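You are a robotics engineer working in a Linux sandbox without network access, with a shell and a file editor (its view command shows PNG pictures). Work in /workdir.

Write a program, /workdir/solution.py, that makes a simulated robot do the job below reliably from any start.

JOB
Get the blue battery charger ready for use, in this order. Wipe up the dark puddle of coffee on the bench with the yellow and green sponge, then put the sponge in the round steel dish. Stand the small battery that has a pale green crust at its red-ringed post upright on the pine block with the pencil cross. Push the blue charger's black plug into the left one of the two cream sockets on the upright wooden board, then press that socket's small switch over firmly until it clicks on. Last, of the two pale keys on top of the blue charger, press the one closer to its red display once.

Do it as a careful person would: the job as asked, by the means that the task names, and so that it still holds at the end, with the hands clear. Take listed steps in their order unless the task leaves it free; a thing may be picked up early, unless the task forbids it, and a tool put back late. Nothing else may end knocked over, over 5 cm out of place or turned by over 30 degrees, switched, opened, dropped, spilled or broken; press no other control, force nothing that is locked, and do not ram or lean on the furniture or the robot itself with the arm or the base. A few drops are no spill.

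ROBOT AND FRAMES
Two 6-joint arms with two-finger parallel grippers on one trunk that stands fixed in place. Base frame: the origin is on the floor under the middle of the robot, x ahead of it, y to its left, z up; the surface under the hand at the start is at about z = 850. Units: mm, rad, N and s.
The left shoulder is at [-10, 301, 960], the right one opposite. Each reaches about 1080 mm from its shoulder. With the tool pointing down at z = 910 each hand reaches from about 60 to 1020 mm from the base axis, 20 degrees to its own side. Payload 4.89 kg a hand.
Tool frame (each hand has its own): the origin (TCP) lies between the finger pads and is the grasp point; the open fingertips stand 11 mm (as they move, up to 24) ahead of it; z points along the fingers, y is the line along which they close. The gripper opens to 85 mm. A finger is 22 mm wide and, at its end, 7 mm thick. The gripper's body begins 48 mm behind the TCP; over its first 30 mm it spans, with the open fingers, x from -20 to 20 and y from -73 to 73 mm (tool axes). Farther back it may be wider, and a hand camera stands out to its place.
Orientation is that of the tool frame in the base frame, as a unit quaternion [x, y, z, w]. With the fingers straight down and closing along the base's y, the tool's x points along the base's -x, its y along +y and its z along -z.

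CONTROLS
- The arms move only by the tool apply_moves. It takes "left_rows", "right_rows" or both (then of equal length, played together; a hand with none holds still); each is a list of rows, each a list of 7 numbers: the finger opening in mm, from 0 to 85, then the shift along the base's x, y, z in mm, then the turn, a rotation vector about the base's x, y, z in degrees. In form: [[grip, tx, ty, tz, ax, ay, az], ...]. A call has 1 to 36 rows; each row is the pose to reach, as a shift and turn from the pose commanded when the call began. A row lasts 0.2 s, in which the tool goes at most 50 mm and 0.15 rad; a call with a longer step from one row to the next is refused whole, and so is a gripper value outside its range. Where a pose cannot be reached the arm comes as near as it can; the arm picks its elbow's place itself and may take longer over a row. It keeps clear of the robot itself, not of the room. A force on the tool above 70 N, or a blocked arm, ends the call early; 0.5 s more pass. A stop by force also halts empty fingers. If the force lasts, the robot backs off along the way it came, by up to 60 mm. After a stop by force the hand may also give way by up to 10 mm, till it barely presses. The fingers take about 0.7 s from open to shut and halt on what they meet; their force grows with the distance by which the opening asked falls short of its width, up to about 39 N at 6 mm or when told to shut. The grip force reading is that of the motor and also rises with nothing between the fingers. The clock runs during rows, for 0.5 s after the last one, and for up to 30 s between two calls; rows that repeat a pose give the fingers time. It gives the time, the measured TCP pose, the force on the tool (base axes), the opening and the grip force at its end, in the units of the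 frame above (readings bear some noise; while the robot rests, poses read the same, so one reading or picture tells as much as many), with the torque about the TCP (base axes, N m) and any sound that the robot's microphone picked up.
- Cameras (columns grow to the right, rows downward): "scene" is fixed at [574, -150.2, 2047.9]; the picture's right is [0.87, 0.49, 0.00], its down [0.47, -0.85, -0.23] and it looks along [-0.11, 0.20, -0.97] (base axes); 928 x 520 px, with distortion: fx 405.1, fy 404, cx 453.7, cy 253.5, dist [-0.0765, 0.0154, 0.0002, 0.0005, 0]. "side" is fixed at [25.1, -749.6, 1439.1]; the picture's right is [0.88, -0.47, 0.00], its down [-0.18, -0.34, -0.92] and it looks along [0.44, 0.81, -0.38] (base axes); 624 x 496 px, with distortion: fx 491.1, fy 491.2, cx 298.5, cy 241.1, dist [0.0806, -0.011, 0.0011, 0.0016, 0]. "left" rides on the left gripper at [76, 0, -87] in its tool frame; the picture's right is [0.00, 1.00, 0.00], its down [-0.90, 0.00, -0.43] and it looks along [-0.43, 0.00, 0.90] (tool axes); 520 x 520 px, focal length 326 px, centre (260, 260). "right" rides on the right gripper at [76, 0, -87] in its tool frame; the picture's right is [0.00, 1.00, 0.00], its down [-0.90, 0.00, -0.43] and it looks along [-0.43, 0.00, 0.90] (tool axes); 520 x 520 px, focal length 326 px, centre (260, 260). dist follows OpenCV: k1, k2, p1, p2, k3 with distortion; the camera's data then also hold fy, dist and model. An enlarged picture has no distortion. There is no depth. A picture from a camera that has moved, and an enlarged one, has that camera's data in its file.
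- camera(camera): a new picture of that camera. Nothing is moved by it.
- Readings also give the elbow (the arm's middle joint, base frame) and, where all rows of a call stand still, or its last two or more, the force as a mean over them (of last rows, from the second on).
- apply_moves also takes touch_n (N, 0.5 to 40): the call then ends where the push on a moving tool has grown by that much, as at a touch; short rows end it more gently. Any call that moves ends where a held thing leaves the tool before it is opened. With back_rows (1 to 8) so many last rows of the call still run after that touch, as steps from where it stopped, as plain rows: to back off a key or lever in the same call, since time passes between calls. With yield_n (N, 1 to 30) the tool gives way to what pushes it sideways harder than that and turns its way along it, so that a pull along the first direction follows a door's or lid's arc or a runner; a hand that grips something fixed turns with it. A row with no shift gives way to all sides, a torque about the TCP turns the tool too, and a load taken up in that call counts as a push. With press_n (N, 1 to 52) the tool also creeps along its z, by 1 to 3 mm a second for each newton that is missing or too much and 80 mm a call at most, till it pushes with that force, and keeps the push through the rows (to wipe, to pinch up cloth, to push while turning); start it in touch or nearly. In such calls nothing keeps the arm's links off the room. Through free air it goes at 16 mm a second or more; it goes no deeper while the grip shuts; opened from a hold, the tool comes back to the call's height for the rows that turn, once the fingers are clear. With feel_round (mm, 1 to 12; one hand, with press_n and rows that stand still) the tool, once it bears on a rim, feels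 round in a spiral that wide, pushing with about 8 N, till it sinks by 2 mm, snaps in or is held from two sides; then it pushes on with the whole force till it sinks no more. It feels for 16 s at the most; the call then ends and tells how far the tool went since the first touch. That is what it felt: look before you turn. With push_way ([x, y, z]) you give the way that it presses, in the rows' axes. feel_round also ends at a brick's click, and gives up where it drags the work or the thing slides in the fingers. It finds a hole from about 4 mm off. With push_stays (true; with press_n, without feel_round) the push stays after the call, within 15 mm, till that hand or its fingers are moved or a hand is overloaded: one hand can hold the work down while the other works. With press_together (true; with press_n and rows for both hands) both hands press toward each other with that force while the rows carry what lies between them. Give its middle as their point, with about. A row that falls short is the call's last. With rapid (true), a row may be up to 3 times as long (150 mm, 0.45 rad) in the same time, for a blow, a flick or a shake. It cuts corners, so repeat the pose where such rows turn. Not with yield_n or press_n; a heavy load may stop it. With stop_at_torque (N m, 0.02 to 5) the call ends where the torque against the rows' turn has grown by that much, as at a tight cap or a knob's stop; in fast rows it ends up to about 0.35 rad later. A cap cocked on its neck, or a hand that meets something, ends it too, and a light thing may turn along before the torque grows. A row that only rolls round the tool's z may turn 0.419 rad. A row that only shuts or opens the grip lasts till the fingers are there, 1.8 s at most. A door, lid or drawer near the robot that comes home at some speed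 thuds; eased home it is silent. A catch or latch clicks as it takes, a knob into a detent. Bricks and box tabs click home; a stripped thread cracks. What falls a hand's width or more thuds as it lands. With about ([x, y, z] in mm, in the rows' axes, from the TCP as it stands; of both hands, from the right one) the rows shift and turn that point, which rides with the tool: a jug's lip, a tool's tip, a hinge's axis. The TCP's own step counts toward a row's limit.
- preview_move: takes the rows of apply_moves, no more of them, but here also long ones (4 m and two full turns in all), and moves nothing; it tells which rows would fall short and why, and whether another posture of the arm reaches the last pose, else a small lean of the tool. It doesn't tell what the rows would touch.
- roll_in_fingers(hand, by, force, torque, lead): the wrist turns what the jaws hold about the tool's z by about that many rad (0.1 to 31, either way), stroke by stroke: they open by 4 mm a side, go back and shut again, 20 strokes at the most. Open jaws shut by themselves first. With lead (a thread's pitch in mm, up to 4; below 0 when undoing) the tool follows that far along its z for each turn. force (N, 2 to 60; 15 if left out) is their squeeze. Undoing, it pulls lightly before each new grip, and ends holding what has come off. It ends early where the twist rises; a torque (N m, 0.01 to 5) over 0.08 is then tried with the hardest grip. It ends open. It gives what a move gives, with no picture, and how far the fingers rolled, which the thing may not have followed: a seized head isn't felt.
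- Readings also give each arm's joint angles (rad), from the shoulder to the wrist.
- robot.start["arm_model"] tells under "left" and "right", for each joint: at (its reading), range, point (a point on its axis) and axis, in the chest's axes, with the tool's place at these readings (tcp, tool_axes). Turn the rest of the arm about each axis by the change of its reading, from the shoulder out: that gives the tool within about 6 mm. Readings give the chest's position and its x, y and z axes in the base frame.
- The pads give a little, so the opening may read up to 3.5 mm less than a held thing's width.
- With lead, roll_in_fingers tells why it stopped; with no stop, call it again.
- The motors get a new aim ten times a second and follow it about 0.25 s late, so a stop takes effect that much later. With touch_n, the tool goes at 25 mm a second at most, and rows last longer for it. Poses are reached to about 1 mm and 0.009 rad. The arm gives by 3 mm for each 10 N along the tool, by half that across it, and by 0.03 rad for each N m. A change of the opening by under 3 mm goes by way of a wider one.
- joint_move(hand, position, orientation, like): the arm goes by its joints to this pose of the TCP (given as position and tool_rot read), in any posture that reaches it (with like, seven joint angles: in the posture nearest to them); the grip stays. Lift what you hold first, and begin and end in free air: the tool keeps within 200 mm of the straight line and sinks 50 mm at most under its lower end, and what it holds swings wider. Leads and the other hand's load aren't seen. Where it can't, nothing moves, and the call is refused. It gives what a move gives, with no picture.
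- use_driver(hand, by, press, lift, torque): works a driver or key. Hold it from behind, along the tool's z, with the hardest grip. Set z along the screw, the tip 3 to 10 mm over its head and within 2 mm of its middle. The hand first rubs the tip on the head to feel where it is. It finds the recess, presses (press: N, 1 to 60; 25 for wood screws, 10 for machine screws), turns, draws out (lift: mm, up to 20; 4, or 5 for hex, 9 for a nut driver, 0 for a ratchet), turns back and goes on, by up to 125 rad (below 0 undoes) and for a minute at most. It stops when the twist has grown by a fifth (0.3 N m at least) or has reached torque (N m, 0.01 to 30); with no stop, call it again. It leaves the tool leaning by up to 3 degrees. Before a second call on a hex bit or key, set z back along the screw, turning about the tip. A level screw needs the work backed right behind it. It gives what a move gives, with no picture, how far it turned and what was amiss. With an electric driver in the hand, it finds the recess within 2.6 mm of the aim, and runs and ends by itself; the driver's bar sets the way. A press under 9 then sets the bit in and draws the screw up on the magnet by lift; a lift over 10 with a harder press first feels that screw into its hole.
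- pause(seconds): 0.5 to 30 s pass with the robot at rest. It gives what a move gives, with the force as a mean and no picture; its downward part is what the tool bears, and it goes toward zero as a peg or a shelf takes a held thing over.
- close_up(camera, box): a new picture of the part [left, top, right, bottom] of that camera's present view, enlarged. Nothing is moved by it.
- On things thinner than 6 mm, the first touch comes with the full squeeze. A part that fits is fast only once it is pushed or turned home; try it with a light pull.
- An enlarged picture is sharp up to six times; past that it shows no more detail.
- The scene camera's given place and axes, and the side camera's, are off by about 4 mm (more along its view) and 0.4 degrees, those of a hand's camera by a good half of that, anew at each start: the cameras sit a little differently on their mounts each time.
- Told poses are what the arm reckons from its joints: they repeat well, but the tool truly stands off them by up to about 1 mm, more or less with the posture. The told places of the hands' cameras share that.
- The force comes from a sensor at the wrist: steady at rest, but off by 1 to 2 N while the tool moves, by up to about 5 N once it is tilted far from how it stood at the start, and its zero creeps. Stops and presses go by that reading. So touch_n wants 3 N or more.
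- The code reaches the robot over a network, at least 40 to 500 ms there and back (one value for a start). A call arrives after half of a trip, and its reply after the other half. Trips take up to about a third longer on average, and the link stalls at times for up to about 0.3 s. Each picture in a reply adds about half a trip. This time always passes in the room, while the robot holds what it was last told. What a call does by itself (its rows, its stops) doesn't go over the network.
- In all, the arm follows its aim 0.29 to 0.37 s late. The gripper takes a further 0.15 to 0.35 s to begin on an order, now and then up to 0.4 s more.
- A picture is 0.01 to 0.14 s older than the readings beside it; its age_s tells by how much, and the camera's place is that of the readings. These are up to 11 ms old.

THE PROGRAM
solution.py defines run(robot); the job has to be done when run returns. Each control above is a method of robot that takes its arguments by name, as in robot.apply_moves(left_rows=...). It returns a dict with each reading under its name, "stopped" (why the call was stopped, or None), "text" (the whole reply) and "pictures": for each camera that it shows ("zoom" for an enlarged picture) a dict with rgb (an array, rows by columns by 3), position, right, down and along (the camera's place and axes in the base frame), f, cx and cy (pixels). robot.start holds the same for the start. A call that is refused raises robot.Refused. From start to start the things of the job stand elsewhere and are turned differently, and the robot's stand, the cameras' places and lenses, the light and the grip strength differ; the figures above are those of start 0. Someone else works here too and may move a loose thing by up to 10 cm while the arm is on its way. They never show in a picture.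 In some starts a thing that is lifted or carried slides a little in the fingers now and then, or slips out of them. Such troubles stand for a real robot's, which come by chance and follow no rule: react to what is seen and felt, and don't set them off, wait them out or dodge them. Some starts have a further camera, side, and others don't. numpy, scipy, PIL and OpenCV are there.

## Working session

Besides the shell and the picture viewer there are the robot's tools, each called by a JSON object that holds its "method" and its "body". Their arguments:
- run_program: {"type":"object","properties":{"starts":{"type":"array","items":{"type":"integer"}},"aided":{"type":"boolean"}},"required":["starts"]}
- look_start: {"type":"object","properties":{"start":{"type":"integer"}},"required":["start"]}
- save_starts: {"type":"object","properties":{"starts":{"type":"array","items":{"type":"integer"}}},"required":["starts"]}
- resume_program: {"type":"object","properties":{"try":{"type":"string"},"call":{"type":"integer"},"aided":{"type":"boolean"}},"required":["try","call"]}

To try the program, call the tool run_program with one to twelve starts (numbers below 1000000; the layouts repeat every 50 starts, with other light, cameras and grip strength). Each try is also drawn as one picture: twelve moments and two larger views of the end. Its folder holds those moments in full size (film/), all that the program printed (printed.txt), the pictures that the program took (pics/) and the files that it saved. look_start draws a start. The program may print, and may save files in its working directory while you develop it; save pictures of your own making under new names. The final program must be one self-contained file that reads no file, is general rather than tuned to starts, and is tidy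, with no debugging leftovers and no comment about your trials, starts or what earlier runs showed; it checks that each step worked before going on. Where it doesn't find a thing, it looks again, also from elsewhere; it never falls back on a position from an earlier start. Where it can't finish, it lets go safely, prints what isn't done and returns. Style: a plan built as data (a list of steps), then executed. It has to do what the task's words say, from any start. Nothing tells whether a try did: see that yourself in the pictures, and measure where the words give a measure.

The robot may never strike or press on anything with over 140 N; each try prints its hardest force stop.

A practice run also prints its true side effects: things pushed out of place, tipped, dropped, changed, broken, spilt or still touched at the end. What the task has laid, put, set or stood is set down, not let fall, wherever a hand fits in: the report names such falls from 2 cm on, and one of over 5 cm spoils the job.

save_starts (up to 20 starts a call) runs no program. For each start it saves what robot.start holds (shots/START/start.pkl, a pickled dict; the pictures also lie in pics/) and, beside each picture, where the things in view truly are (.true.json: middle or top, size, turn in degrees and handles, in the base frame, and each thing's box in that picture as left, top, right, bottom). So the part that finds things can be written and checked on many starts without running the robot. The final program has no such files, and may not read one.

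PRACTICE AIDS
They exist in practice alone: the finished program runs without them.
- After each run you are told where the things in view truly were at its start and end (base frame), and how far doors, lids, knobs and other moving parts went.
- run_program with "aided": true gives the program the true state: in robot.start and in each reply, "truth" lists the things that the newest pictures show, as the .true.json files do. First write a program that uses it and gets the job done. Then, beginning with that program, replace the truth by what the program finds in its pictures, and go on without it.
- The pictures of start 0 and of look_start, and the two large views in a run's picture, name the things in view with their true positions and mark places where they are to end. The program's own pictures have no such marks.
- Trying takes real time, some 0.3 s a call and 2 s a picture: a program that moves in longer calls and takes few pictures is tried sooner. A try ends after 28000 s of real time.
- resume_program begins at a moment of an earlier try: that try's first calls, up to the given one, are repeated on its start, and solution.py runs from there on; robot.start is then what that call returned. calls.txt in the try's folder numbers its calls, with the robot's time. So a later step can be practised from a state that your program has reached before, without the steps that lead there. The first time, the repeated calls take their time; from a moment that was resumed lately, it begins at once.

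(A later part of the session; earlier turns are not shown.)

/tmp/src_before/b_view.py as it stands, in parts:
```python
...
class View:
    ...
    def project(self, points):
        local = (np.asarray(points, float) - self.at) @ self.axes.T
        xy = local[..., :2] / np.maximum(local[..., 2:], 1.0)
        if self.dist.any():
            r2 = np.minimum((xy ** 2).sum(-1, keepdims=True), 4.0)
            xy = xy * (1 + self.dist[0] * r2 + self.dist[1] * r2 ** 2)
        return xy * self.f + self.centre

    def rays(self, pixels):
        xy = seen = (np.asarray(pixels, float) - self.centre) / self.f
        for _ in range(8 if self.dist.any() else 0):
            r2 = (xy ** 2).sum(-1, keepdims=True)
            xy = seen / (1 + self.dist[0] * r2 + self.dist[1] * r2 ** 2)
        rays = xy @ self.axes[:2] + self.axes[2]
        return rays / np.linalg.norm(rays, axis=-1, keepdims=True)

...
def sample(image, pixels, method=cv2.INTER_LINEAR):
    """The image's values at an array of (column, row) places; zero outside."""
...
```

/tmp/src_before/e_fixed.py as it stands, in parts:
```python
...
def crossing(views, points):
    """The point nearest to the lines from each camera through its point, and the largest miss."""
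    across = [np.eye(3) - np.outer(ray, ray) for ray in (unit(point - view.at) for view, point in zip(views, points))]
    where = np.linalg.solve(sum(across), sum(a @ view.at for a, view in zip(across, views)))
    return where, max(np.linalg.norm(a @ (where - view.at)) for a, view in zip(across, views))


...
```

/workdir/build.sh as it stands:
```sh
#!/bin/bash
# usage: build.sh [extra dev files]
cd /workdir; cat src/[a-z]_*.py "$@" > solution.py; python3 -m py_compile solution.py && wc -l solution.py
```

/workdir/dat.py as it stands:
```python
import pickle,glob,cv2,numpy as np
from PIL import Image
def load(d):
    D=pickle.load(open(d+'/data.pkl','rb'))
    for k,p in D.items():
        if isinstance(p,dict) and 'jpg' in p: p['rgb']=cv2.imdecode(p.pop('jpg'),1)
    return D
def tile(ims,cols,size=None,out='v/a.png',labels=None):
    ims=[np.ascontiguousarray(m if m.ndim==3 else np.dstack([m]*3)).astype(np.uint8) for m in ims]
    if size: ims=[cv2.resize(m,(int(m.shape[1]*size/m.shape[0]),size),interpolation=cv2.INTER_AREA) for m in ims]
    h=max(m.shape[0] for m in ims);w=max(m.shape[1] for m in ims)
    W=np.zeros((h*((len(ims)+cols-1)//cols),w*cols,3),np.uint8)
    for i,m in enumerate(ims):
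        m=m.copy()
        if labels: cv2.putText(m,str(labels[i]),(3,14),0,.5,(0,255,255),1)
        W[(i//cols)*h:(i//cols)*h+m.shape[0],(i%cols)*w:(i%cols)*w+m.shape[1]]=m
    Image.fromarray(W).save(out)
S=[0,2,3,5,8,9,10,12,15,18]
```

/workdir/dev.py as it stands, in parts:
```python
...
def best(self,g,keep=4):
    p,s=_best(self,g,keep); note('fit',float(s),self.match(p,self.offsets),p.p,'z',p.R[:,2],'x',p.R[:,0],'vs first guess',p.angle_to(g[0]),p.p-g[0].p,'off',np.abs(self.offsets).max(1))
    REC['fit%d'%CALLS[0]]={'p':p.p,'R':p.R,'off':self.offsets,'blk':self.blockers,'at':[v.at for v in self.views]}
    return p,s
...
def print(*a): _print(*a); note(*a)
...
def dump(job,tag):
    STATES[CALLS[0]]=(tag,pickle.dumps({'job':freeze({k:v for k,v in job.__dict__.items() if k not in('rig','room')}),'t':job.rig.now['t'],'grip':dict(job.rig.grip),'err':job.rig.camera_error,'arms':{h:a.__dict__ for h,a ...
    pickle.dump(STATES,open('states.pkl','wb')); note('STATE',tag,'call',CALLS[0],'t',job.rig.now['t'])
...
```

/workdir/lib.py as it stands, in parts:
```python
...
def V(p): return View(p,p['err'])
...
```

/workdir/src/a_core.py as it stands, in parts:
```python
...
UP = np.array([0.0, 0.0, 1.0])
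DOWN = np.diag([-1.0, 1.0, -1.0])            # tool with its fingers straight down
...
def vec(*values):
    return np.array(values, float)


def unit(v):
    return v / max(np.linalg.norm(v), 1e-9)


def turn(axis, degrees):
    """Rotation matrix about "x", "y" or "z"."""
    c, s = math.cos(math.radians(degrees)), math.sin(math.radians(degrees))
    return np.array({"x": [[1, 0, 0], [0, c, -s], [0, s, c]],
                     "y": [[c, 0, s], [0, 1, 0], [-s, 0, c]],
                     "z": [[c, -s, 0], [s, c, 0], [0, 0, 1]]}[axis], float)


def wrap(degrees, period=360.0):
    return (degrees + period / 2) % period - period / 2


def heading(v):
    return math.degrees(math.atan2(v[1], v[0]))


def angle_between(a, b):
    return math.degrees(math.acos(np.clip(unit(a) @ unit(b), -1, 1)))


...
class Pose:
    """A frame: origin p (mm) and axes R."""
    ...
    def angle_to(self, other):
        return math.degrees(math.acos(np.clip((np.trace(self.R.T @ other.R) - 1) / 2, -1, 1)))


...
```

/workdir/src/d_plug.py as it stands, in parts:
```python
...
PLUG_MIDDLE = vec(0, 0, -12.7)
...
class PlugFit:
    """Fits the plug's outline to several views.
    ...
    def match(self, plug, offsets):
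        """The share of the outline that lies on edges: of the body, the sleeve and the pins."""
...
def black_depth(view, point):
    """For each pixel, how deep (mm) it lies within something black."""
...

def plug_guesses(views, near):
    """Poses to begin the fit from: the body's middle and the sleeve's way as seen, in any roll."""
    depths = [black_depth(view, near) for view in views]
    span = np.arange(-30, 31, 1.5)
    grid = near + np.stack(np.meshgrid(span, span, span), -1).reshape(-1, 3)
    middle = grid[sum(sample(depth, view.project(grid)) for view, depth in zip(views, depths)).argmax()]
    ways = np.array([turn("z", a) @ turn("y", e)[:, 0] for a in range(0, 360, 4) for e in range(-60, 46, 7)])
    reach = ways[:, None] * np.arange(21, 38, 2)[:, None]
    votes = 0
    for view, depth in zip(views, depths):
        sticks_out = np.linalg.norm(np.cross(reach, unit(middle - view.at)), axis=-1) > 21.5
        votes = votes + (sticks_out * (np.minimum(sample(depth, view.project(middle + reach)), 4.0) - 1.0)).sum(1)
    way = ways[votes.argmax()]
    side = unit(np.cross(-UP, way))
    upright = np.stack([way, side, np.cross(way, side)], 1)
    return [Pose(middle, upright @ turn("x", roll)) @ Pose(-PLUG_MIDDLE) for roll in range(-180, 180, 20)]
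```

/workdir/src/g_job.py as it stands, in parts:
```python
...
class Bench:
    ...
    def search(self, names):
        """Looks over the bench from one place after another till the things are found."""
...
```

```bash
cd /workdir; cat pics.py; grep -n -E "measure_lying|# fit|STATE|Trying" runs/015_start11/log.txt | cut -c1-230 | sed -n 1,60p
```

```text
# usage: pics.py RUN cols size (call numbers | regex of who)
import sys,re
from dat import *
D=load('runs/'+sys.argv[1]); ks=[k for k in D if isinstance(k,int)]
sel=[]
for a in sys.argv[4:]: sel+=[int(a)] if a.isdigit() else [k for k in ks if re.search(a,D[k]['who'])]
tile([D[k]['rgb'] for k in sel],int(sys.argv[2]),int(sys.argv[3]),labels=[f"{k} {D[k]['cam']}" for k in sel]); print(sel)
1:   # STATE look_round call 0 t 0.0
8:   # STATE wipe_up_coffee call 5 t 8.5
42:   # STATE stow_sponge call 37 t 84.6
52:   # STATE stand_battery call 45 t 99.5
77:   # STATE plug_in call 69 t 164.1
84:   # STATE take_plug call 75 t 171.1
85:76 t174.4 r [575.2, -109.4, 1120.3] F[-0.5, -0.4, 1.0] T[0.04, -0.08, 0.01] o85.3/0.0  travel_to_any < measure_lying_plug < take_plug < plug_in  
86:77 pic right picture < look < measure_lying_plug < take_plug < plug_in
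87:78 t178.3 r [556.8, -187.9, 992.2] F[-0.7, 1.1, -0.2] T[-0.12, -0.07, -0.02] o85.3/0.0  travel_to_any < view_along < measure_lying_plug < take_plug < plug_in  
88:79 pic right close_picture < view_along < measure_lying_plug < take_plug < plug_in
89:80 t182.1 r [522.2, -107.3, 1006.3] F[-0.5, -0.1, 1.5] T[0.0, -0.03, 0.0] o85.3/0.0  travel_to_any < view_along < measure_lying_plug < take_plug < plug_in  
90:81 pic right close_picture < view_along < measure_lying_plug < take_plug < plug_in
91:82 t185.8 r [544.2, 21.2, 1039.0] F[-0.6, -0.4, 1.6] T[0.11, -0.06, 0.03] o85.3/0.1  travel_to_any < view_along < measure_lying_plug < take_plug < plug_in  
92:83 pic right close_picture < view_along < measure_lying_plug < take_plug < plug_in
93:   # fit 0.56 [0.72 0.27 0.22] [ 578.76 -108.44  866.89] z [-0.02  0.01 -1.  ] x [-0.16 -0.99 -0.  ] vs first guess 178.79 [ -1.32   4.92 -14.71] off [0.16 0.07 0.34]
94:84 t190.6 r [560.5, -39.7, 1119.9] F[-0.5, 0.5, 0.9] T[-0.08, -0.07, 0.0] o85.3/0.1  travel_to_any < measure_lying_plug < take_plug < plug_in  
95:85 pic right picture < look < measure_lying_plug < take_plug < plug_in
96:86 t194.1 r [464.3, 146.4, 1063.3] F[-0.1, -0.4, 1.4] T[0.06, 0.01, 0.03] o85.3/0.1  travel_to_any < view_along < measure_lying_plug < take_plug < plug_in  
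97:87 pic right close_picture < view_along < measure_lying_plug < take_plug < plug_in
98:88 t196.2 r [418.6, 157.9, 1039.2] F[-0.6, 0.3, 1.8] T[0.0, 0.0, -0.01] o85.3/0.1  travel_to_any < view_along < measure_lying_plug < take_plug < plug_in  
99:89 pic right close_picture < view_along < measure_lying_plug < take_plug < plug_in
100:90 t198.8 r [478.3, 191.9, 1039.0] F[-1.0, -0.1, 1.9] T[0.09, -0.09, 0.05] o85.3/0.1  travel_to_any < view_along < measure_lying_plug < take_plug < plug_in  
101:91 pic right close_picture < view_along < measure_lying_plug < take_plug < plug_in
102:   # fit 0.16 [0.13 0.09 0.4 ] [501.76  26.89 897.9 ] z [ 0.41 -0.66 -0.63] x [-0.83  0.01 -0.56] vs first guess 138.65 [ 13.01  -5.77 -18.98] off [0.98 0.44 0.91]
103:92 t203.6 r [561.0, -220.0, 1119.5] F[0.2, 0.4, 1.6] T[-0.05, 0.06, 0.01] o85.3/0.0  travel_to_any < measure_lying_plug < take_plug < plug_in  
104:93 pic right picture < look < measure_lying_plug < take_plug < plug_in
105:94 t206.9 r [561.3, 120.1, 1120.2] F[-0.4, 0.1, 0.4] T[-0.01, -0.04, 0.03] o85.3/0.1  travel_to_any < measure_lying_plug < take_plug < plug_in  
106:95 pic right picture < look < measure_lying_plug < take_plug < plug_in
107:96 t210.9 r [499.5, -149.8, 991.4] F[-0.6, 1.5, -0.1] T[-0.17, -0.06, -0.03] o84.8/0.0  travel_to_any < view_along < measure_lying_plug < take_plug < plug_in  
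108:97 pic right close_picture < view_along < measure_lying_plug < take_plug < plug_in
109:98 t214.7 r [423.9, -69.7, 1063.5] F[-0.3, 0.6, -0.2] T[-0.1, -0.06, -0.02] o85.3/0.1  travel_to_any < view_along < measure_lying_plug < take_plug < plug_in  
110:99 pic right close_picture < view_along < measure_lying_plug < take_plug < plug_in
111:100 t219.8 r [570.6, 13.7, 1062.8] F[-0.1, -0.2, 1.6] T[0.06, -0.03, 0.02] o85.3/0.0  travel_to_any < view_along < measure_lying_plug < take_plug < plug_in  
112:101 pic right close_picture < view_along < measure_lying_plug < take_plug < plug_in
113:   # fit 0.15 [0.12 0.32 0.07] [ 547.29 -105.16  911.22] z [-0.4  -0.38  0.84] x [ 0.14 -0.93 -0.35] vs first guess 29.41 [-5.25 -0.01  2.62] off [0.72 1.47 1.17]
114:102 t225.7 r [401.0, -129.9, 1120.6] F[0.5, 0.3, 0.8] T[-0.04, 0.09, -0.01] o85.3/0.0  travel_to_any < measure_lying_plug < take_plug < plug_in  
115:103 pic right picture < look < measure_lying_plug < take_plug < plug_in
116:104 t229.7 r [237.6, -220.3, 992.0] F[0.2, 1.0, 0.0] T[-0.1, 0.04, -0.01] o85.3/0.0  travel_to_any < view_along < measure_lying_plug < take_plug < plug_in  
117:105 pic right close_picture < view_along < measure_lying_plug < take_plug < plug_in
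118:106 t233.4 r [201.9, -140.8, 1006.1] F[0.0, -0.3, 0.6] T[0.03, 0.01, 0.01] o85.3/0.1  travel_to_any < view_along < measure_lying_plug < take_plug < plug_in  
119:107 pic right close_picture < view_along < measure_lying_plug < take_plug < plug_in
120:108 t237.2 r [238.0, -62.0, 992.7] F[-1.0, -0.4, 0.5] T[0.05, -0.13, 0.06] o85.3/0.0  travel_to_any < view_along < measure_lying_plug < take_plug < plug_in  
121:109 pic right close_picture < view_along < measure_lying_plug < take_plug < plug_in
122:   # fit 0.15 [0.16 0.19 0.04] [ 219.05 -175.38  895.48] z [-0.61 -0.63 -0.48] x [ 0.04  0.58 -0.81] vs first guess 141.64 [ -9.56 -12.26 -19.03] off [1.16 0.81 0.94]
123:110 t242.0 r [401.5, 80.2, 1119.6] F[0.0, 0.9, 1.0] T[-0.12, 0.01, -0.01] o85.3/0.0  travel_to_any < measure_lying_plug < take_plug < plug_in  
124:111 pic right picture < look < measure_lying_plug < take_plug < plug_in
125:112 t246.0 r [382.7, -149.8, 992.2] F[0.0, 1.3, -0.1] T[-0.15, 0.02, 0.0] o85.3/0.1  travel_to_any < view_along < measure_lying_plug < take_plug < plug_in  
126:113 pic right close_picture < view_along < measure_lying_plug < take_plug < plug_in
127:114 t249.7 r [306.8, -70.4, 1063.3] F[-0.6, 0.2, 0.4] T[-0.02, -0.08, -0.02] o85.3/0.1  travel_to_any < view_along < measure_lying_plug < take_plug < plug_in  
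128:115 pic right close_picture < view_along < measure_lying_plug < take_plug < plug_in
129:116 t252.9 r [408.9, -74.4, 1017.9] F[0.2, 0.7, 0.2] T[-0.1, 0.05, 0.05] o85.3/0.2  travel_to_any < view_along < measure_lying_plug < take_plug < plug_in  
130:117 pic right close_picture < view_along < measure_lying_plug < take_plug < plug_in
131:   # fit 0.14 [0.12 0.1  0.27] [390.87 -26.74 889.25] z [ 0.15  0.57 -0.81] x [0.76 0.46 0.46] vs first guess 159.17 [  7.73  14.95 -29.22] off [0.79 0.33 0.66]
132:118 t257.0 r [681.4, -10.2, 1120.2] F[-0.6, 0.2, 0.9] T[-0.02, -0.08, 0.0] o85.3/0.0  travel_to_any < measure_lying_plug < take_plug < plug_in  
133:119 pic right picture < look < measure_lying_plug < take_plug < plug_in
134:120 t261.0 r [832.8, 18.0, 991.7] F[-0.2, 1.3, -0.3] T[-0.13, 0.0, -0.03] o85.3/0.1  travel_to_any < view_along < measure_lying_plug < take_plug < plug_in  
135:121 pic right close_picture < view_along < measure_lying_plug < take_plug < plug_in
136:122 t264.7 r [797.4, 97.0, 1007.0] F[-0.2, 0.6, 1.0] T[-0.09, -0.02, -0.01] o85.3/0.1  travel_to_any < view_along < measure_lying_plug < take_plug < plug_in  
137:123 pic right close_picture < view_along < measure_lying_plug < take_plug < plug_in
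138:124 t267.3 r [783.5, 138.9, 992.2] F[-1.0, 0.1, 0.3] T[-0.04, -0.13, 0.01] o85.3/0.0  travel_to_any < view_along < measure_lying_plug < take_plug < plug_in  
```

```bash
cd /workdir && for r in runs/015_*; do echo == $r; grep -E "ease_pins|push_plug|push <|DEPTH|SHIFT|Trying to push" $r/log.txt | python3 -c "
import sys,re
L=[l for l in sys.stdin]
out=[]
for i,l in enumerate(L):
    if 'DEPTH' in l:
        F=lambda s: re.search(r'F\[(\S+),',s).group(1) if re.search(r'F\[(\S+),',s) else '?'
        P=lambda s: re.search(r'r \[(\S+),',s).group(1) if re.search(r'r \[(\S+),',s) else '?'
        out.append(l.strip()[:48]+' pre/pull/after F '+' '.join(F(x) for x in L[i-3:i])+' x '+' '.join(P(x) for x in L[i-3:i])+(' FR' if any('feel_round' in x for x in L[i-5:i]) else '')+(' SNAP' if any('snap' in x for x in L[i-4:i]) else ''))
    elif 'push < push_plug' in l:
        out.append('   push '+re.search(r'r (\[.*?\]) F(\[.*?\])',l).group(0)+re.search(r'press_n.: (\S+),',l).group(1)+(' SNAP' if 'snap' in l else '')+(' STOP' if 'STOP' in l else ''))
    elif 'feel < push_plug' in l: out.append('   touch '+re.search(r'r (\[.*?\]) F(\[.*?\])',l).group(0)+(' SNAP' if 'snap' in l else ''))
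    elif 'Trying' in l: out.append(l.strip()[45:])
    elif 'SHIFT' in l and i and 'DEPTH' in L[i-1]: out.append(l.strip())
print('\n'.join(out))
" | grep -v "could not find"; done
```

```text
== runs/015_start11
== runs/015_start19
# DEPTH (np.float64(11.979328079085594), np.Fals pre/pull/after F -15.6 -7.3 -21.9 x 602.3 602.3 603.2
# SHIFT None
t: the pins did not go into the slots.
# DEPTH (np.float64(12.050961951894703), np.True pre/pull/after F -1.1 7.0 -22.1 x 601.7 601.6 603.1 FR
   touch r [574.7, -250.9, 988.4] F[-0.1, -5.5, -2.2]
   push r [579.9, -251.3, 989.1] F[-31.5, -8.2, -1.2]30.0 SNAP
== runs/015_start52
# DEPTH (np.float64(13.170922948413573), np.True pre/pull/after F -0.2 6.9 -22.9 x 600.8 600.7 603.6 FR
   touch r [574.5, -250.2, 988.4] F[0.7, 1.2, 0.3]
   push r [579.5, -249.8, 987.0] F[-29.3, -0.7, 0.0]30.0 SNAP
== runs/015_start53
# DEPTH (np.float64(14.291641431624694), np.True pre/pull/after F -0.4 7.6 -21.7 x 602.2 602.1 605.5 FR
   touch r [576.8, -200.2, 987.1] F[0.5, 1.1, -0.3]
   push r [579.7, -200.1, 985.6] F[-28.9, 0.1, 0.4]30.0 SNAP
== runs/015_start55
# DEPTH (np.float64(12.10402055764429), np.False pre/pull/after F -12.8 -5.6 -21.0 x 602.5 602.5 604.1
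# SHIFT None
t: the pins did not go into the slots.
# DEPTH (np.float64(12.191802164594776), np.Fals pre/pull/after F -13.1 -5.8 -22.9 x 602.0 601.9 603.9
# SHIFT [-1.24  0.01 -0.03]
   touch r [574.7, -200.3, 988.8] F[-2.5, -1.4, -3.6]
   push r [579.4, -201.0, 988.9] F[-29.1, -5.7, -2.9]30.0 SNAP
== runs/015_start59
# DEPTH (np.float64(10.532104735136308), np.True pre/pull/after F -4.4 5.4 -21.9 x 602.9 602.8 603.8 FR
   touch r [573.0, -300.1, 988.8] F[-1.8, -0.3, 0.5]
   push r [579.2, -301.0, 988.7] F[-30.2, -4.9, -0.2]30.0 SNAP
== runs/015_start6
# DEPTH (np.float64(12.786139043974412), np.Fals pre/pull/after F -13.4 -7.9 -20.7 x 602.2 602.3 603.5
# SHIFT None
t: the pins did not go into the slots.
# DEPTH (np.float64(13.388673460670866), np.True pre/pull/after F -1.3 5.4 -19.4 x 602.1 602.0 603.6 FR
   touch r [574.9, -249.8, 988.7] F[-0.9, -3.0, 0.8]
   push r [580.0, -250.6, 988.7] F[-29.7, -5.3, 0.8]30.0 SNAP
== runs/015_start60
# DEPTH (np.float64(12.263278468624993), np.True pre/pull/after F -0.7 6.8 -21.7 x 601.9 601.9 604.1 FR
   touch r [574.4, -299.4, 987.9] F[-2.1, -0.4, -2.6]
   push r [579.5, -298.7, 987.9] F[-29.1, -1.2, -2.9]30.0 SNAP
== runs/015_start62
# DEPTH (np.float64(12.950996763054327), np.True pre/pull/after F -1.6 4.6 -21.9 x 653.6 653.5 655.2 FR
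   touch r [624.5, -300.0, 989.3] F[-1.9, 1.2, 1.0]
   push r [629.2, -299.9, 989.2] F[-29.1, 0.7, 1.7]30.0 SNAP
== runs/015_start63
t: the left hand missed the plug.
t: the left hand missed the plug.
t: the left hand missed the plug.
# DEPTH (np.float64(9.782251408880892), np.False pre/pull/after F -24.3 -14.6 -21.2 x 602.4 602.4 602.5 FR
# SHIFT None
t: the pins did not go into the slots.
# DEPTH (np.float64(12.427591109876875), np.True pre/pull/after F -3.3 4.5 -23.0 x 604.3 604.2 605.5 FR
   touch r [575.1, -249.0, 988.3] F[-2.9, -0.4, 0.0]
   push r [579.6, -249.9, 988.4] F[-28.9, -3.6, 0.2]30.0 SNAP
== runs/015_start65
# DEPTH (np.float64(13.363535448124903), np.True pre/pull/after F 0.6 8.0 -22.7 x 604.3 604.2 606.2 FR
   touch r [575.3, -200.3, 988.6] F[1.4, -0.5, 1.7]
   push r [579.6, -200.3, 988.4] F[-31.0, -3.4, 2.2]30.0 SNAP
== runs/015_start68
# DEPTH (np.float64(12.629730131001072), np.True pre/pull/after F -1.1 5.2 -23.0 x 603.8 603.7 604.8 FR
   touch r [573.9, -198.2, 989.2] F[-0.6, -1.9, 1.3]
   push r [578.9, -198.9, 988.1] F[-30.9, -5.1, 1.1]30.0 SNAP
```

```bash
cd /workdir && cat dat.py t18.py; python3 pics.py 015_start11 4 380 77 79 81 83; grep -E "# fit" runs/015_start11/log.txt | awk '$3>0.4' | cut -c1-140
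```

```text
import pickle,glob,cv2,numpy as np
from PIL import Image
def load(d):
    D=pickle.load(open(d+'/data.pkl','rb'))
    for k,p in D.items():
        if isinstance(p,dict) and 'jpg' in p: p['rgb']=cv2.imdecode(p.pop('jpg'),1)
    return D
def tile(ims,cols,size=None,out='v/a.png',labels=None):
    ims=[np.ascontiguousarray(m if m.ndim==3 else np.dstack([m]*3)).astype(np.uint8) for m in ims]
    if size: ims=[cv2.resize(m,(int(m.shape[1]*size/m.shape[0]),size),interpolation=cv2.INTER_AREA) for m in ims]
    h=max(m.shape[0] for m in ims);w=max(m.shape[1] for m in ims)
    W=np.zeros((h*((len(ims)+cols-1)//cols),w*cols,3),np.uint8)
    for i,m in enumerate(ims):
        m=m.copy()
        if labels: cv2.putText(m,str(labels[i]),(3,14),0,.5,(0,255,255),1)
        W[(i//cols)*h:(i//cols)*h+m.shape[0],(i%cols)*w:(i%cols)*w+m.shape[1]]=m
    Image.fromarray(W).save(out)
S=[0,2,3,5,8,9,10,12,15,18]
from lib import *
import sys
D=load('runs/'+sys.argv[1]); ims=[]; sel=list(map(int,sys.argv[2:]))
for k in sel:
    p=D[k]; v=V(p); im=p['rgb'].copy()
    fs=[int(x[3:]) for x in D if isinstance(x,str)]; f=min(fs,key=lambda x:abs(x-k)-0.1*(x>=k)); F=D['fit%d'%f]; P=Pose(F['p'],F['R'])
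    for part in PLUG_PARTS: cv2.polylines(im,[cv2.convexHull(v.project(P(part)).astype(np.int32))],True,(0,255,0),1)
    ims.append(im)
tile(ims,4,260,labels=sel)
[77, 79, 81, 83]
   # fit 0.56 [0.72 0.27 0.22] [ 578.76 -108.44  866.89] z [-0.02  0.01 -1.  ] x [-0.16 -0.99 -0.  ] vs first guess 178.79 [ -1.32   4.92 -1
   # fit 0.53 [0.71 0.15 0.25] [ 578.8  -108.28  866.85] z [-0.01  0.02 -1.  ] x [-0.33 -0.94 -0.01] vs first guess 177.53 [ -0.12   2.37 -1
   # fit 0.55 [0.71 0.27 0.22] [ 578.79 -108.5   866.84] z [-0.03  0.01 -1.  ] x [-0.16 -0.99 -0.  ] vs first guess 179.1 [ -1.68   3.6  -14
   # fit 0.53 [0.71 0.15 0.25] [ 578.91 -108.24  866.91] z [-0.01  0.02 -1.  ] x [-0.33 -0.94 -0.02] vs first guess 177.37 [-1.000e-02  2.41
   # fit 0.54 [0.71 0.15 0.3 ] [ 578.86 -108.37  866.91] z [-0.01  0.01 -1.  ] x [-0.34 -0.94 -0.01] vs first guess 177.27 [ -0.06   2.28 -1
   # fit 0.54 [0.72 0.15 0.28] [ 578.92 -108.23  866.84] z [-0.01  0.02 -1.  ] x [-0.34 -0.94 -0.02] vs first guess 178.13 [ -1.24   2.42 -1
   # fit 0.43 [0.55 0.28 0.1 ] [ 587.34 -108.31  872.96] z [ 0.9   0.02 -0.43] x [-0.07 -0.98 -0.19] vs first guess 114.6 [ 8.42  2.34 -9.18
   # fit 0.54 [0.72 0.15 0.25] [ 579.01 -108.29  866.81] z [-0.01  0.01 -1.  ] x [-0.33 -0.94 -0.01] vs first guess 177.41 [  0.09   2.46 -1
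   # fit 0.55 [0.71 0.27 0.26] [ 578.68 -108.65  866.93] z [-0.03 -0.   -1.  ] x [-0.17 -0.99  0.01] vs first guess 179.36 [ -0.29   6.45 -1
   # fit 0.52 [0.71 0.16 0.19] [ 578.97 -108.49  866.89] z [-0.01  0.02 -1.  ] x [-0.33 -0.94 -0.01] vs first guess 178.34 [ -1.3    2.36 -1
   # fit 0.54 [0.72 0.15 0.29] [ 579.07 -108.39  866.86] z [-0.01  0.01 -1.  ] x [-0.34 -0.94 -0.01] vs first guess 177.41 [  0.15   2.26 -1
   # fit 0.43 [0.56 0.27 0.11] [ 587.42 -108.53  872.94] z [ 0.9   0.02 -0.43] x [-0.07 -0.98 -0.19] vs first guess 115.02 [ 8.51  2.12 -9.2
```

View /workdir/v/a.png

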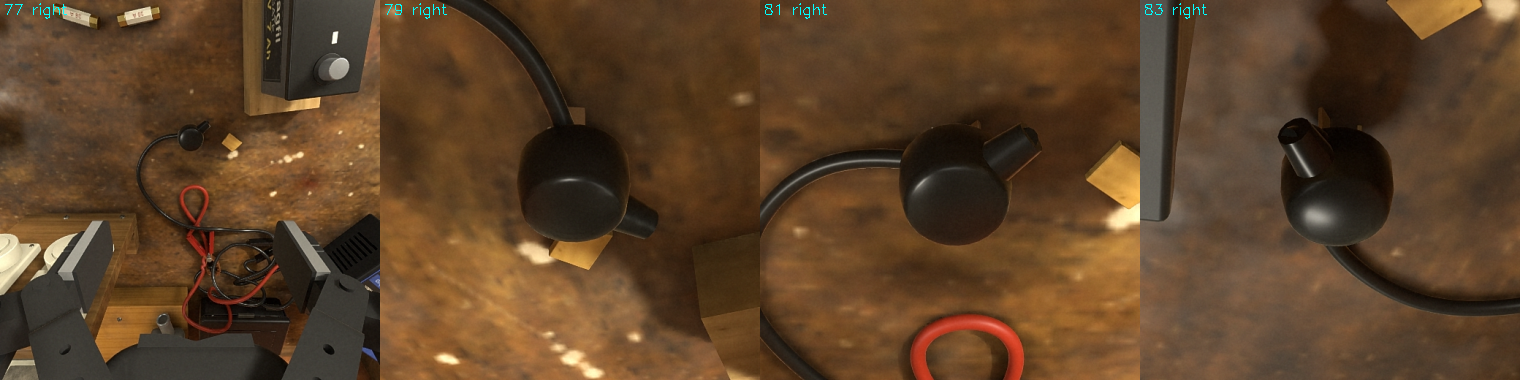

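```bash
cd /workdir && cat lib.py; python3 - <<'EOF'
s=open('src/d_plug.py').read()
a=s.index('def plug_guesses')
new='''def plug_guesses(views, near):
    """Poses to begin the fit from: the body's middle as seen, the sleeve along what sticks out of it, in any roll."""
    depths = [black_depth(view, near) for view in views]
    span = np.arange(-30, 31, 1.5)
    grid = near + np.stack(np.meshgrid(span, span, span), -1).reshape(-1, 3)
    middle = grid[sum(sample(depth, view.project(grid)) for view, depth in zip(views, depths)).argmax()]
    ways = np.array([turn("z", a) @ turn("y", e)[:, 0] for a in range(0, 360, 4) for e in range(-60, 46, 7)])
    reach = ways[:, None] * np.arange(21, 32, 2)[:, None]
    votes, guesses = 0, []
    for view, depth in zip(views, depths):
        sticks_out = np.linalg.norm(np.cross(reach, unit(middle - view.at)), axis=-1) > 21.5
        votes = votes + (sticks_out * (np.minimum(sample(depth, view.project(middle + reach)), 5.0) - 1.0)).sum(1)
    enough = 0.25 * votes.max()
    while len(guesses) < 54 and votes.max() >= enough > 0:
        way = ways[votes.argmax()]
        votes[ways @ way > 0.8] = 0
        side = unit(np.cross(-UP, way))
        upright = np.stack([way, side, np.cross(way, side)], 1)
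        guesses += [Pose(middle, upright @ turn("x", roll)) @ Pose(-PLUG_MIDDLE) for roll in range(-180, 180, 20)]
    return guesses or [Pose(middle, DOWN) @ Pose(-PLUG_MIDDLE)]
'''
open('src/d_plug.py','w').write(s[:a]+new)
EOF
./build.sh; nproc
cat > mkplugs.py <<'EOF'
from lib import *
import glob,pickle
out=[]
for d in sorted(glob.glob('runs/0*_start*')):
    try: D=pickle.load(open(d+'/data.pkl','rb'))
    except Exception: continue
    ks=[k for k in D if isinstance(k,int) and 'who' in D[k] and 'view_along < measure_lying' in D[k]['who']]
    n=0
    for f in [x for x in D if isinstance(x,str) and x.startswith('fit')]:
        c=int(f[3:])
        if c in ks and len([k for k in ks if c-5<=k<=c])==3:
            tri=[D[k] for k in ks if c-5<=k<=c]
            tr=[t for p in tri for t in (p.get('truth') or []) if 'charger plug' in t['name']]
            n+=1
            if n>5: break
            out.append((d[5:],c,[{a:b for a,b in p.items() if a not in('truth',)} for p in tri],tr[0] if tr else None,D[f]['p'],D[f]['R']))
pickle.dump(out,open('/tmp/plugs.pkl','wb')); print(len(out)); print(out[-1][3])
EOF
python3 mkplugs.py
```

```text
import glob,time,pickle
exec(''.join(open(f).read() for f in sorted(glob.glob('/workdir/src/*.py'))))
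from dat import load,tile,S
def V(p): return View(p,p['err'])
def ks(D,pat):
    import re
    return [k for k in D if isinstance(k,int) and re.search(pat,D[k]['who'])]
def TR(p): return {t['name']:t for t in p['truth']}
def tool(p,h): return Pose(*p['tool'][h][:2])
def thaw(o):
    if isinstance(o,tuple) and len(o)==3 and isinstance(o[0],str) and o[0]=='POSE': return Pose(o[1],o[2])
    if isinstance(o,dict): return {k:thaw(v) for k,v in o.items()}
    if isinstance(o,(list,tuple)): return type(o)(thaw(v) for v in o)
    return o
class Rob: pass
def put(J,h,P,opening=85.):
    J.rig.now=dict(J.rig.now); J.rig.now[h+'_position']=P.p; J.rig.now[h+'_tool_rot']=Rotation.from_matrix(P.R).as_quat(); J.rig.now[h+'_opening']=opening
def job_at(run,tag,nth=0):
    SS=pickle.load(open(f'runs/{run}/states.pkl','rb')); c,(t,blob)=[(c,v) for c,v in SS.items() if v[0]==tag][nth]; st=pickle.loads(blob)
    r=Rob(); r.start=pickle.load(open('shots/0/start.pkl','rb')); J=Job(r)
    for h in HANDS: J.rig.arms[h].__dict__.update(st['arms'][h]); put(J,h,REST[h])
    d=thaw(st['job']); J.known.update(d.pop('known')); J.load.update(d.pop('load')); J.__dict__.update(d); J.rig.camera_error=st['err']
    return J
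2093 solution.py
2
58
{'name': 'blue charger plug', 'centre': [570.0, 78.0, 869.0], 'size': [37.0, 50.0, 42.0], 'yaw': -51.0, 'tilt': 56, 'foot_top_z': [841.0, 897.0]}
```

```bash
cd /workdir && cat > t19.py <<'EOF'
from lib import *
import sys
from multiprocessing import Pool
T=pickle.load(open('/tmp/plugs.pkl','rb'))
def one(t):
    run,c,tri,tr,p0,R0=t
    views=[]
    for p in tri:
        p=dict(p); p['rgb']=cv2.imdecode(p['jpg'],1); views.append(V(p))
    near,_=crossing(views,[v.at+v.rays(np.array(v.rgb.shape[1::-1])/2.)*100 for v in views])
    t0=time.process_time(); g=plug_guesses(views,near); f=PlugFit(views); P,s=f.best(g); dt=time.process_time()-t0
    m=f.match(P,f.offsets); tilt=angle_between(P.R[:,2],-UP)
    e='' if tr is None else f"truth d {np.linalg.norm(P(vec(7,0,-4))-tr['centre']):.0f} tilt {tr.get('tilt',0)} dyaw {wrap(heading(P.R[:,0])-tr['yaw']+90):.0f}"
    return f"{run} {c} n{len(g)} {dt:.1f}s s{s:.2f} {m.round(2)} tilt {tilt:.0f} vs old {P.angle_to(Pose(p0,R0)):.0f} {e}"
if __name__=='__main__':
    with Pool(2) as p:
        for r in p.imap(one,T): print(r)
EOF
OMP_NUM_THREADS=1 OPENBLAS_NUM_THREADS=1 python3 t19.py
```

```text
008_start3 75 n36 1.7s s0.76 [0.81 0.76 0.58] tilt 10 vs old 0 truth d 2 tilt 10 dyaw -1
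009_start0 102 n36 1.5s s0.82 [0.86 0.79 0.71] tilt 12 vs old 0 truth d 3 tilt 12 dyaw 0
009_start1 84 n54 2.0s s0.84 [0.9  0.78 0.64] tilt 2 vs old 0 truth d 2 tilt 2 dyaw -0
009_start10 72 n54 2.3s s0.81 [0.85 0.76 0.73] tilt 29 vs old 0 truth d 1 tilt 29 dyaw -0
009_start12 71 n54 2.1s s0.76 [0.79 0.8  0.58] tilt 33 vs old 0 truth d 1 tilt 33 dyaw 10
009_start12 127 n54 2.3s s0.10 [0.08 0.12 0.19] tilt 142 vs old 178 truth d 295 tilt 97 dyaw 82
009_start12 133 n54 2.3s s0.10 [0.07 0.13 0.19] tilt 156 vs old 154 truth d 292 tilt 97 dyaw 79
009_start12 141 n36 1.6s s0.73 [0.72 0.83 0.62] tilt 98 vs old 0 truth d 1 tilt 97 dyaw 108
009_start12 196 n54 2.2s s0.09 [0.08 0.06 0.13] tilt 159 vs old 88 truth d 261 tilt 97 dyaw -165
009_start15 70 n54 2.3s s0.75 [0.74 0.81 0.73] tilt 65 vs old 0 truth d 1 tilt 64 dyaw 33
009_start18 85 n36 1.5s s0.75 [0.74 0.84 0.65] tilt 56 vs old 0 truth d 1 tilt 56 dyaw -3
009_start2 71 n36 1.6s s0.78 [0.79 0.83 0.68] tilt 23 vs old 0 truth d 1 tilt 23 dyaw -4
009_start4 87 n36 1.4s s0.79 [0.82 0.82 0.65] tilt 1 vs old 0 truth d 2 tilt 1 dyaw 1
009_start5 70 n54 2.5s s0.76 [0.74 0.8  0.79] tilt 59 vs old 0 truth d 3 tilt 58 dyaw 8
009_start9 72 n54 2.1s s0.76 [0.77 0.81 0.62] tilt 17 vs old 0 truth d 2 tilt 17 dyaw -2
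013_start1 21 n54 2.1s s0.78 [0.81 0.79 0.59] tilt 1 vs old 0 truth d 2 tilt 1 dyaw -0
013_start10 21 n54 3.1s s0.81 [0.85 0.76 0.71] tilt 29 vs old 0 truth d 1 tilt 29 dyaw -0
013_start12 21 n54 2.1s s0.75 [0.77 0.79 0.57] tilt 33 vs old 0 truth d 1 tilt 33 dyaw 10
013_start15 20 n54 2.3s s0.75 [0.73 0.82 0.72] tilt 65 vs old 0 truth d 2 tilt 64 dyaw 33
013_start2 21 n36 1.6s s0.79 [0.8  0.81 0.68] tilt 23 vs old 0 truth d 1 tilt 23 dyaw -4
013_start5 20 n36 1.6s s0.76 [0.74 0.79 0.78] tilt 59 vs old 0 truth d 3 tilt 58 dyaw 8
014_start13 78 n54 2.3s s0.68 [0.71 0.68 0.54] tilt 65 vs old 0 truth d 1 tilt 65 dyaw 23
014_start13 99 n54 2.4s s0.67 [0.69 0.66 0.6 ] tilt 65 vs old 0 truth d 1 tilt 65 dyaw 22
014_start13 120 n54 2.2s s0.64 [0.65 0.65 0.58] tilt 65 vs old 0 truth d 1 tilt 65 dyaw 22
014_start14 74 n54 2.0s s0.76 [0.78 0.8  0.64] tilt 4 vs old 0 truth d 1 tilt 4 dyaw 0
014_start16 73 n54 2.2s s0.80 [0.84 0.8  0.63] tilt 1 vs old 0 truth d 2 tilt 1 dyaw 0
014_start17 74 n54 2.4s s0.79 [0.79 0.83 0.71] tilt 0 vs old 0 truth d 1 tilt 0 dyaw -0
014_start19 89 n54 2.1s s0.78 [0.76 0.8  0.82] tilt 57 vs old 0 truth d 2 tilt 57 dyaw 26
014_start19 190 n54 2.3s s0.79 [0.79 0.8  0.8 ] tilt 57 vs old 0 truth d 2 tilt 56 dyaw 26
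014_start19 295 n54 2.0s s0.76 [0.73 0.8  0.83] tilt 58 vs old 0 truth d 2 tilt 57 dyaw 27
014_start19 398 n36 1.5s s0.76 [0.73 0.81 0.81] tilt 58 vs old 0 truth d 1 tilt 58 dyaw 27
014_start3 73 n54 2.2s s0.78 [0.82 0.76 0.63] tilt 10 vs old 0 truth d 2 tilt 10 dyaw -1
014_start51 92 n54 2.2s s0.79 [0.83 0.74 0.67] tilt 3 vs old 0 truth d 2 tilt 3 dyaw 1
014_start6 74 n36 1.7s s0.80 [0.84 0.83 0.63] tilt 1 vs old 0 truth d 2 tilt 1 dyaw -0
014_start6 158 n18 1.0s s0.80 [0.81 0.83 0.68] tilt 1 vs old 0 truth d 3 tilt 1 dyaw 0
014_start6 244 n36 1.7s s0.80 [0.82 0.83 0.68] tilt 1 vs old 0 truth d 2 tilt 1 dyaw 0
014_start62 86 n54 2.3s s0.76 [0.79 0.79 0.59] tilt 33 vs old 0 truth d 1 tilt 33 dyaw 10
014_start7 73 n36 1.6s s0.83 [0.86 0.84 0.65] tilt 2 vs old 0 truth d 2 tilt 1 dyaw -0
014_start8 73 n36 1.7s s0.77 [0.77 0.8  0.76] tilt 5 vs old 0 truth d 1 tilt 5 dyaw 0
015_start11 83 n54 2.3s s0.76 [0.76 0.78 0.73] tilt 2 vs old 130 truth d 1 tilt 2 dyaw -0
015_start11 91 n54 2.4s s0.16 [0.14 0.08 0.38] tilt 21 vs old 33 truth d 162 tilt 2 dyaw 24
015_start11 101 n54 2.0s s0.18 [0.14 0.25 0.23] tilt 76 vs old 83 truth d 29 tilt 2 dyaw -102
015_start11 109 n18 1.0s s0.13 [0.12 0.22 0.06] tilt 73 vs old 21 truth d 362 tilt 2 dyaw -49
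015_start11 117 n54 2.0s s0.13 [0.15 0.07 0.11] tilt 90 vs old 98 truth d 213 tilt 2 dyaw -45
015_start19 110 n54 2.3s s0.75 [0.75 0.74 0.77] tilt 64 vs old 0 truth d 1 tilt 64 dyaw 36
015_start52 74 n36 1.4s s0.78 [0.79 0.83 0.7 ] tilt 23 vs old 0 truth d 1 tilt 23 dyaw -4
015_start53 73 n36 1.8s s0.76 [0.8  0.73 0.6 ] tilt 11 vs old 0 truth d 0 tilt 10 dyaw -1
015_start55 73 n54 2.2s s0.76 [0.74 0.81 0.79] tilt 58 vs old 0 truth d 2 tilt 58 dyaw 8
015_start59 75 n54 1.9s s0.77 [0.79 0.8  0.64] tilt 17 vs old 0 truth d 2 tilt 17 dyaw -2
015_start6 74 n36 1.4s s0.80 [0.83 0.83 0.63] tilt 1 vs old 0 truth d 2 tilt 1 dyaw -0
015_start60 100 n36 1.5s s0.79 [0.82 0.77 0.73] tilt 29 vs old 0 truth d 1 tilt 29 dyaw -1
015_start62 98 n36 1.4s s0.76 [0.77 0.79 0.67] tilt 33 vs old 0 truth d 1 tilt 33 dyaw 10
015_start63 74 n54 2.1s s0.68 [0.7  0.67 0.56] tilt 65 vs old 0 truth d 2 tilt 65 dyaw 23
015_start63 95 n54 2.1s s0.66 [0.68 0.67 0.56] tilt 65 vs old 0 truth d 1 tilt 65 dyaw 21
015_start63 116 n54 2.0s s0.65 [0.67 0.66 0.55] tilt 65 vs old 0 truth d 1 tilt 65 dyaw 21
015_start63 137 n54 2.3s s0.65 [0.67 0.67 0.53] tilt 66 vs old 0 truth d 1 tilt 65 dyaw 22
015_start65 73 n54 2.3s s0.76 [0.76 0.77 0.74] tilt 65 vs old 0 truth d 1 tilt 64 dyaw 33
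015_start68 73 n54 2.2s s0.74 [0.73 0.83 0.64] tilt 55 vs old 0 truth d 1 tilt 56 dyaw -3
```

```bash
cd /workdir && sed -n '/STATE take_plug/,$p' runs/015_start63/log.txt | grep -v " pic " | cut -c1-190 | sed -n 6,24p; python3 pics.py 015_start63 5 300 'locate < wipe_up' 68 70 72 74 'grasp_plug'
```

```text
   # fit 0.68 [0.7  0.68 0.56] [579.38 -16.16 866.52] z [ 0.64  0.65 -0.42] x [-0.63  0.75  0.2 ] vs first guess 115.11 [  6.76   8.44 -18.95] off [0.68 0.19 0.28]
75 t167.7 r [339.9, -419.9, 1260.2] F[-0.4, 0.6, 0.1] T[-0.1, -0.07, 0.0] o85.0/0.1  park < take_plug < plug_in  
76 t172.2 l [546.7, -6.3, 968.8] F[0.2, 0.7, 0.2] T[-0.13, 0.02, 0.01] o85.0/0.1  grasp_plug < take_plug < plug_in  
   # SHIFT [ 0.12 -0.07  0.06]
78 t174.4 l [546.7, -6.5, 968.8] F[0.1, 0.8, -0.1] T[-0.14, 0.02, 0.01] o31.5/0.0  set_grip < grasp_plug < take_plug < plug_in  
79 t176.8 l [548.8, -3.6, 932.3] F[0.3, -0.1, 0.3] T[0.0, 0.07, 0.03] o31.5/0.0  grasp_plug < take_plug < plug_in  
80 t180.0 l [550.1, -1.1, 895.3] F[-0.1, 0.5, 3.3] T[-0.15, 0.17, 0.01] o31.8/0.4 {'touch_n': 6.0} feel < grasp_plug < take_plug < plug_in  
81 t182.2 l [550.7, -1.7, 896.3] F[-0.8, 0.5, 3.7] T[-0.16, -0.04, -0.01] o0.0/18.3  set_grip < close_on < grasp_plug < take_plug < plug_in  
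82 t184.1 l [550.8, -0.6, 896.2] F[0.9, 1.3, 3.2] T[-0.17, 0.1, 0.02] o30.1/0.1  set_grip < close_on < grasp_plug < take_plug < plug_in  
   # Trying to push the plug into the left socket: the left hand missed the plug.
83 t185.7 r [340.0, -419.9, 1260.2] F[-0.2, -0.1, 0.4] T[0.0, -0.05, 0.01] o85.0/0.1 {'seconds': 1.0} recover  
84 t188.0 l [547.4, -6.3, 964.5] F[1.0, 0.5, 0.2] T[-0.09, 0.16, 0.0] o30.1/0.1  recover  
85 t190.0 l [547.4, -6.3, 964.5] F[0.6, 0.9, 0.7] T[-0.13, 0.12, -0.01] o85.0/0.0  set_grip < recover  
86 t191.4 r [340.0, -419.9, 1260.2] F[0.2, 0.4, 0.4] T[-0.07, 0.0, 0.01] o85.0/0.2  set_grip < recover  
   # STATE take_plug call 86 t 191.4
87 t195.9 l [360.2, 440.1, 1259.7] F[0.3, 0.6, 0.2] T[-0.09, 0.05, 0.02] o85.0/0.1  park < take_plug < plug_in  
88 t200.0 r [579.1, -16.0, 1119.4] F[0.4, -0.3, -0.7] T[0.03, 0.03, 0.0] o85.0/0.1  travel_to_any < measure_lying_plug < take_plug < plug_in  
90 t204.1 r [560.7, -105.5, 992.7] F[-0.6, 0.2, 1.4] T[-0.1, -0.07, -0.01] o85.0/0.2  travel_to_any < view_along < measure_lying_plug < take_plug < plug_in  
92 t207.9 r [525.1, -24.9, 1006.5] F[-0.4, 0.0, 0.2] T[-0.02, -0.07, 0.0] o85.0/0.1  travel_to_any < view_along < measure_lying_plug < take_plug < plug_in  
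[8, 68, 70, 72, 74, 77, 98, 119, 140, 153]
```

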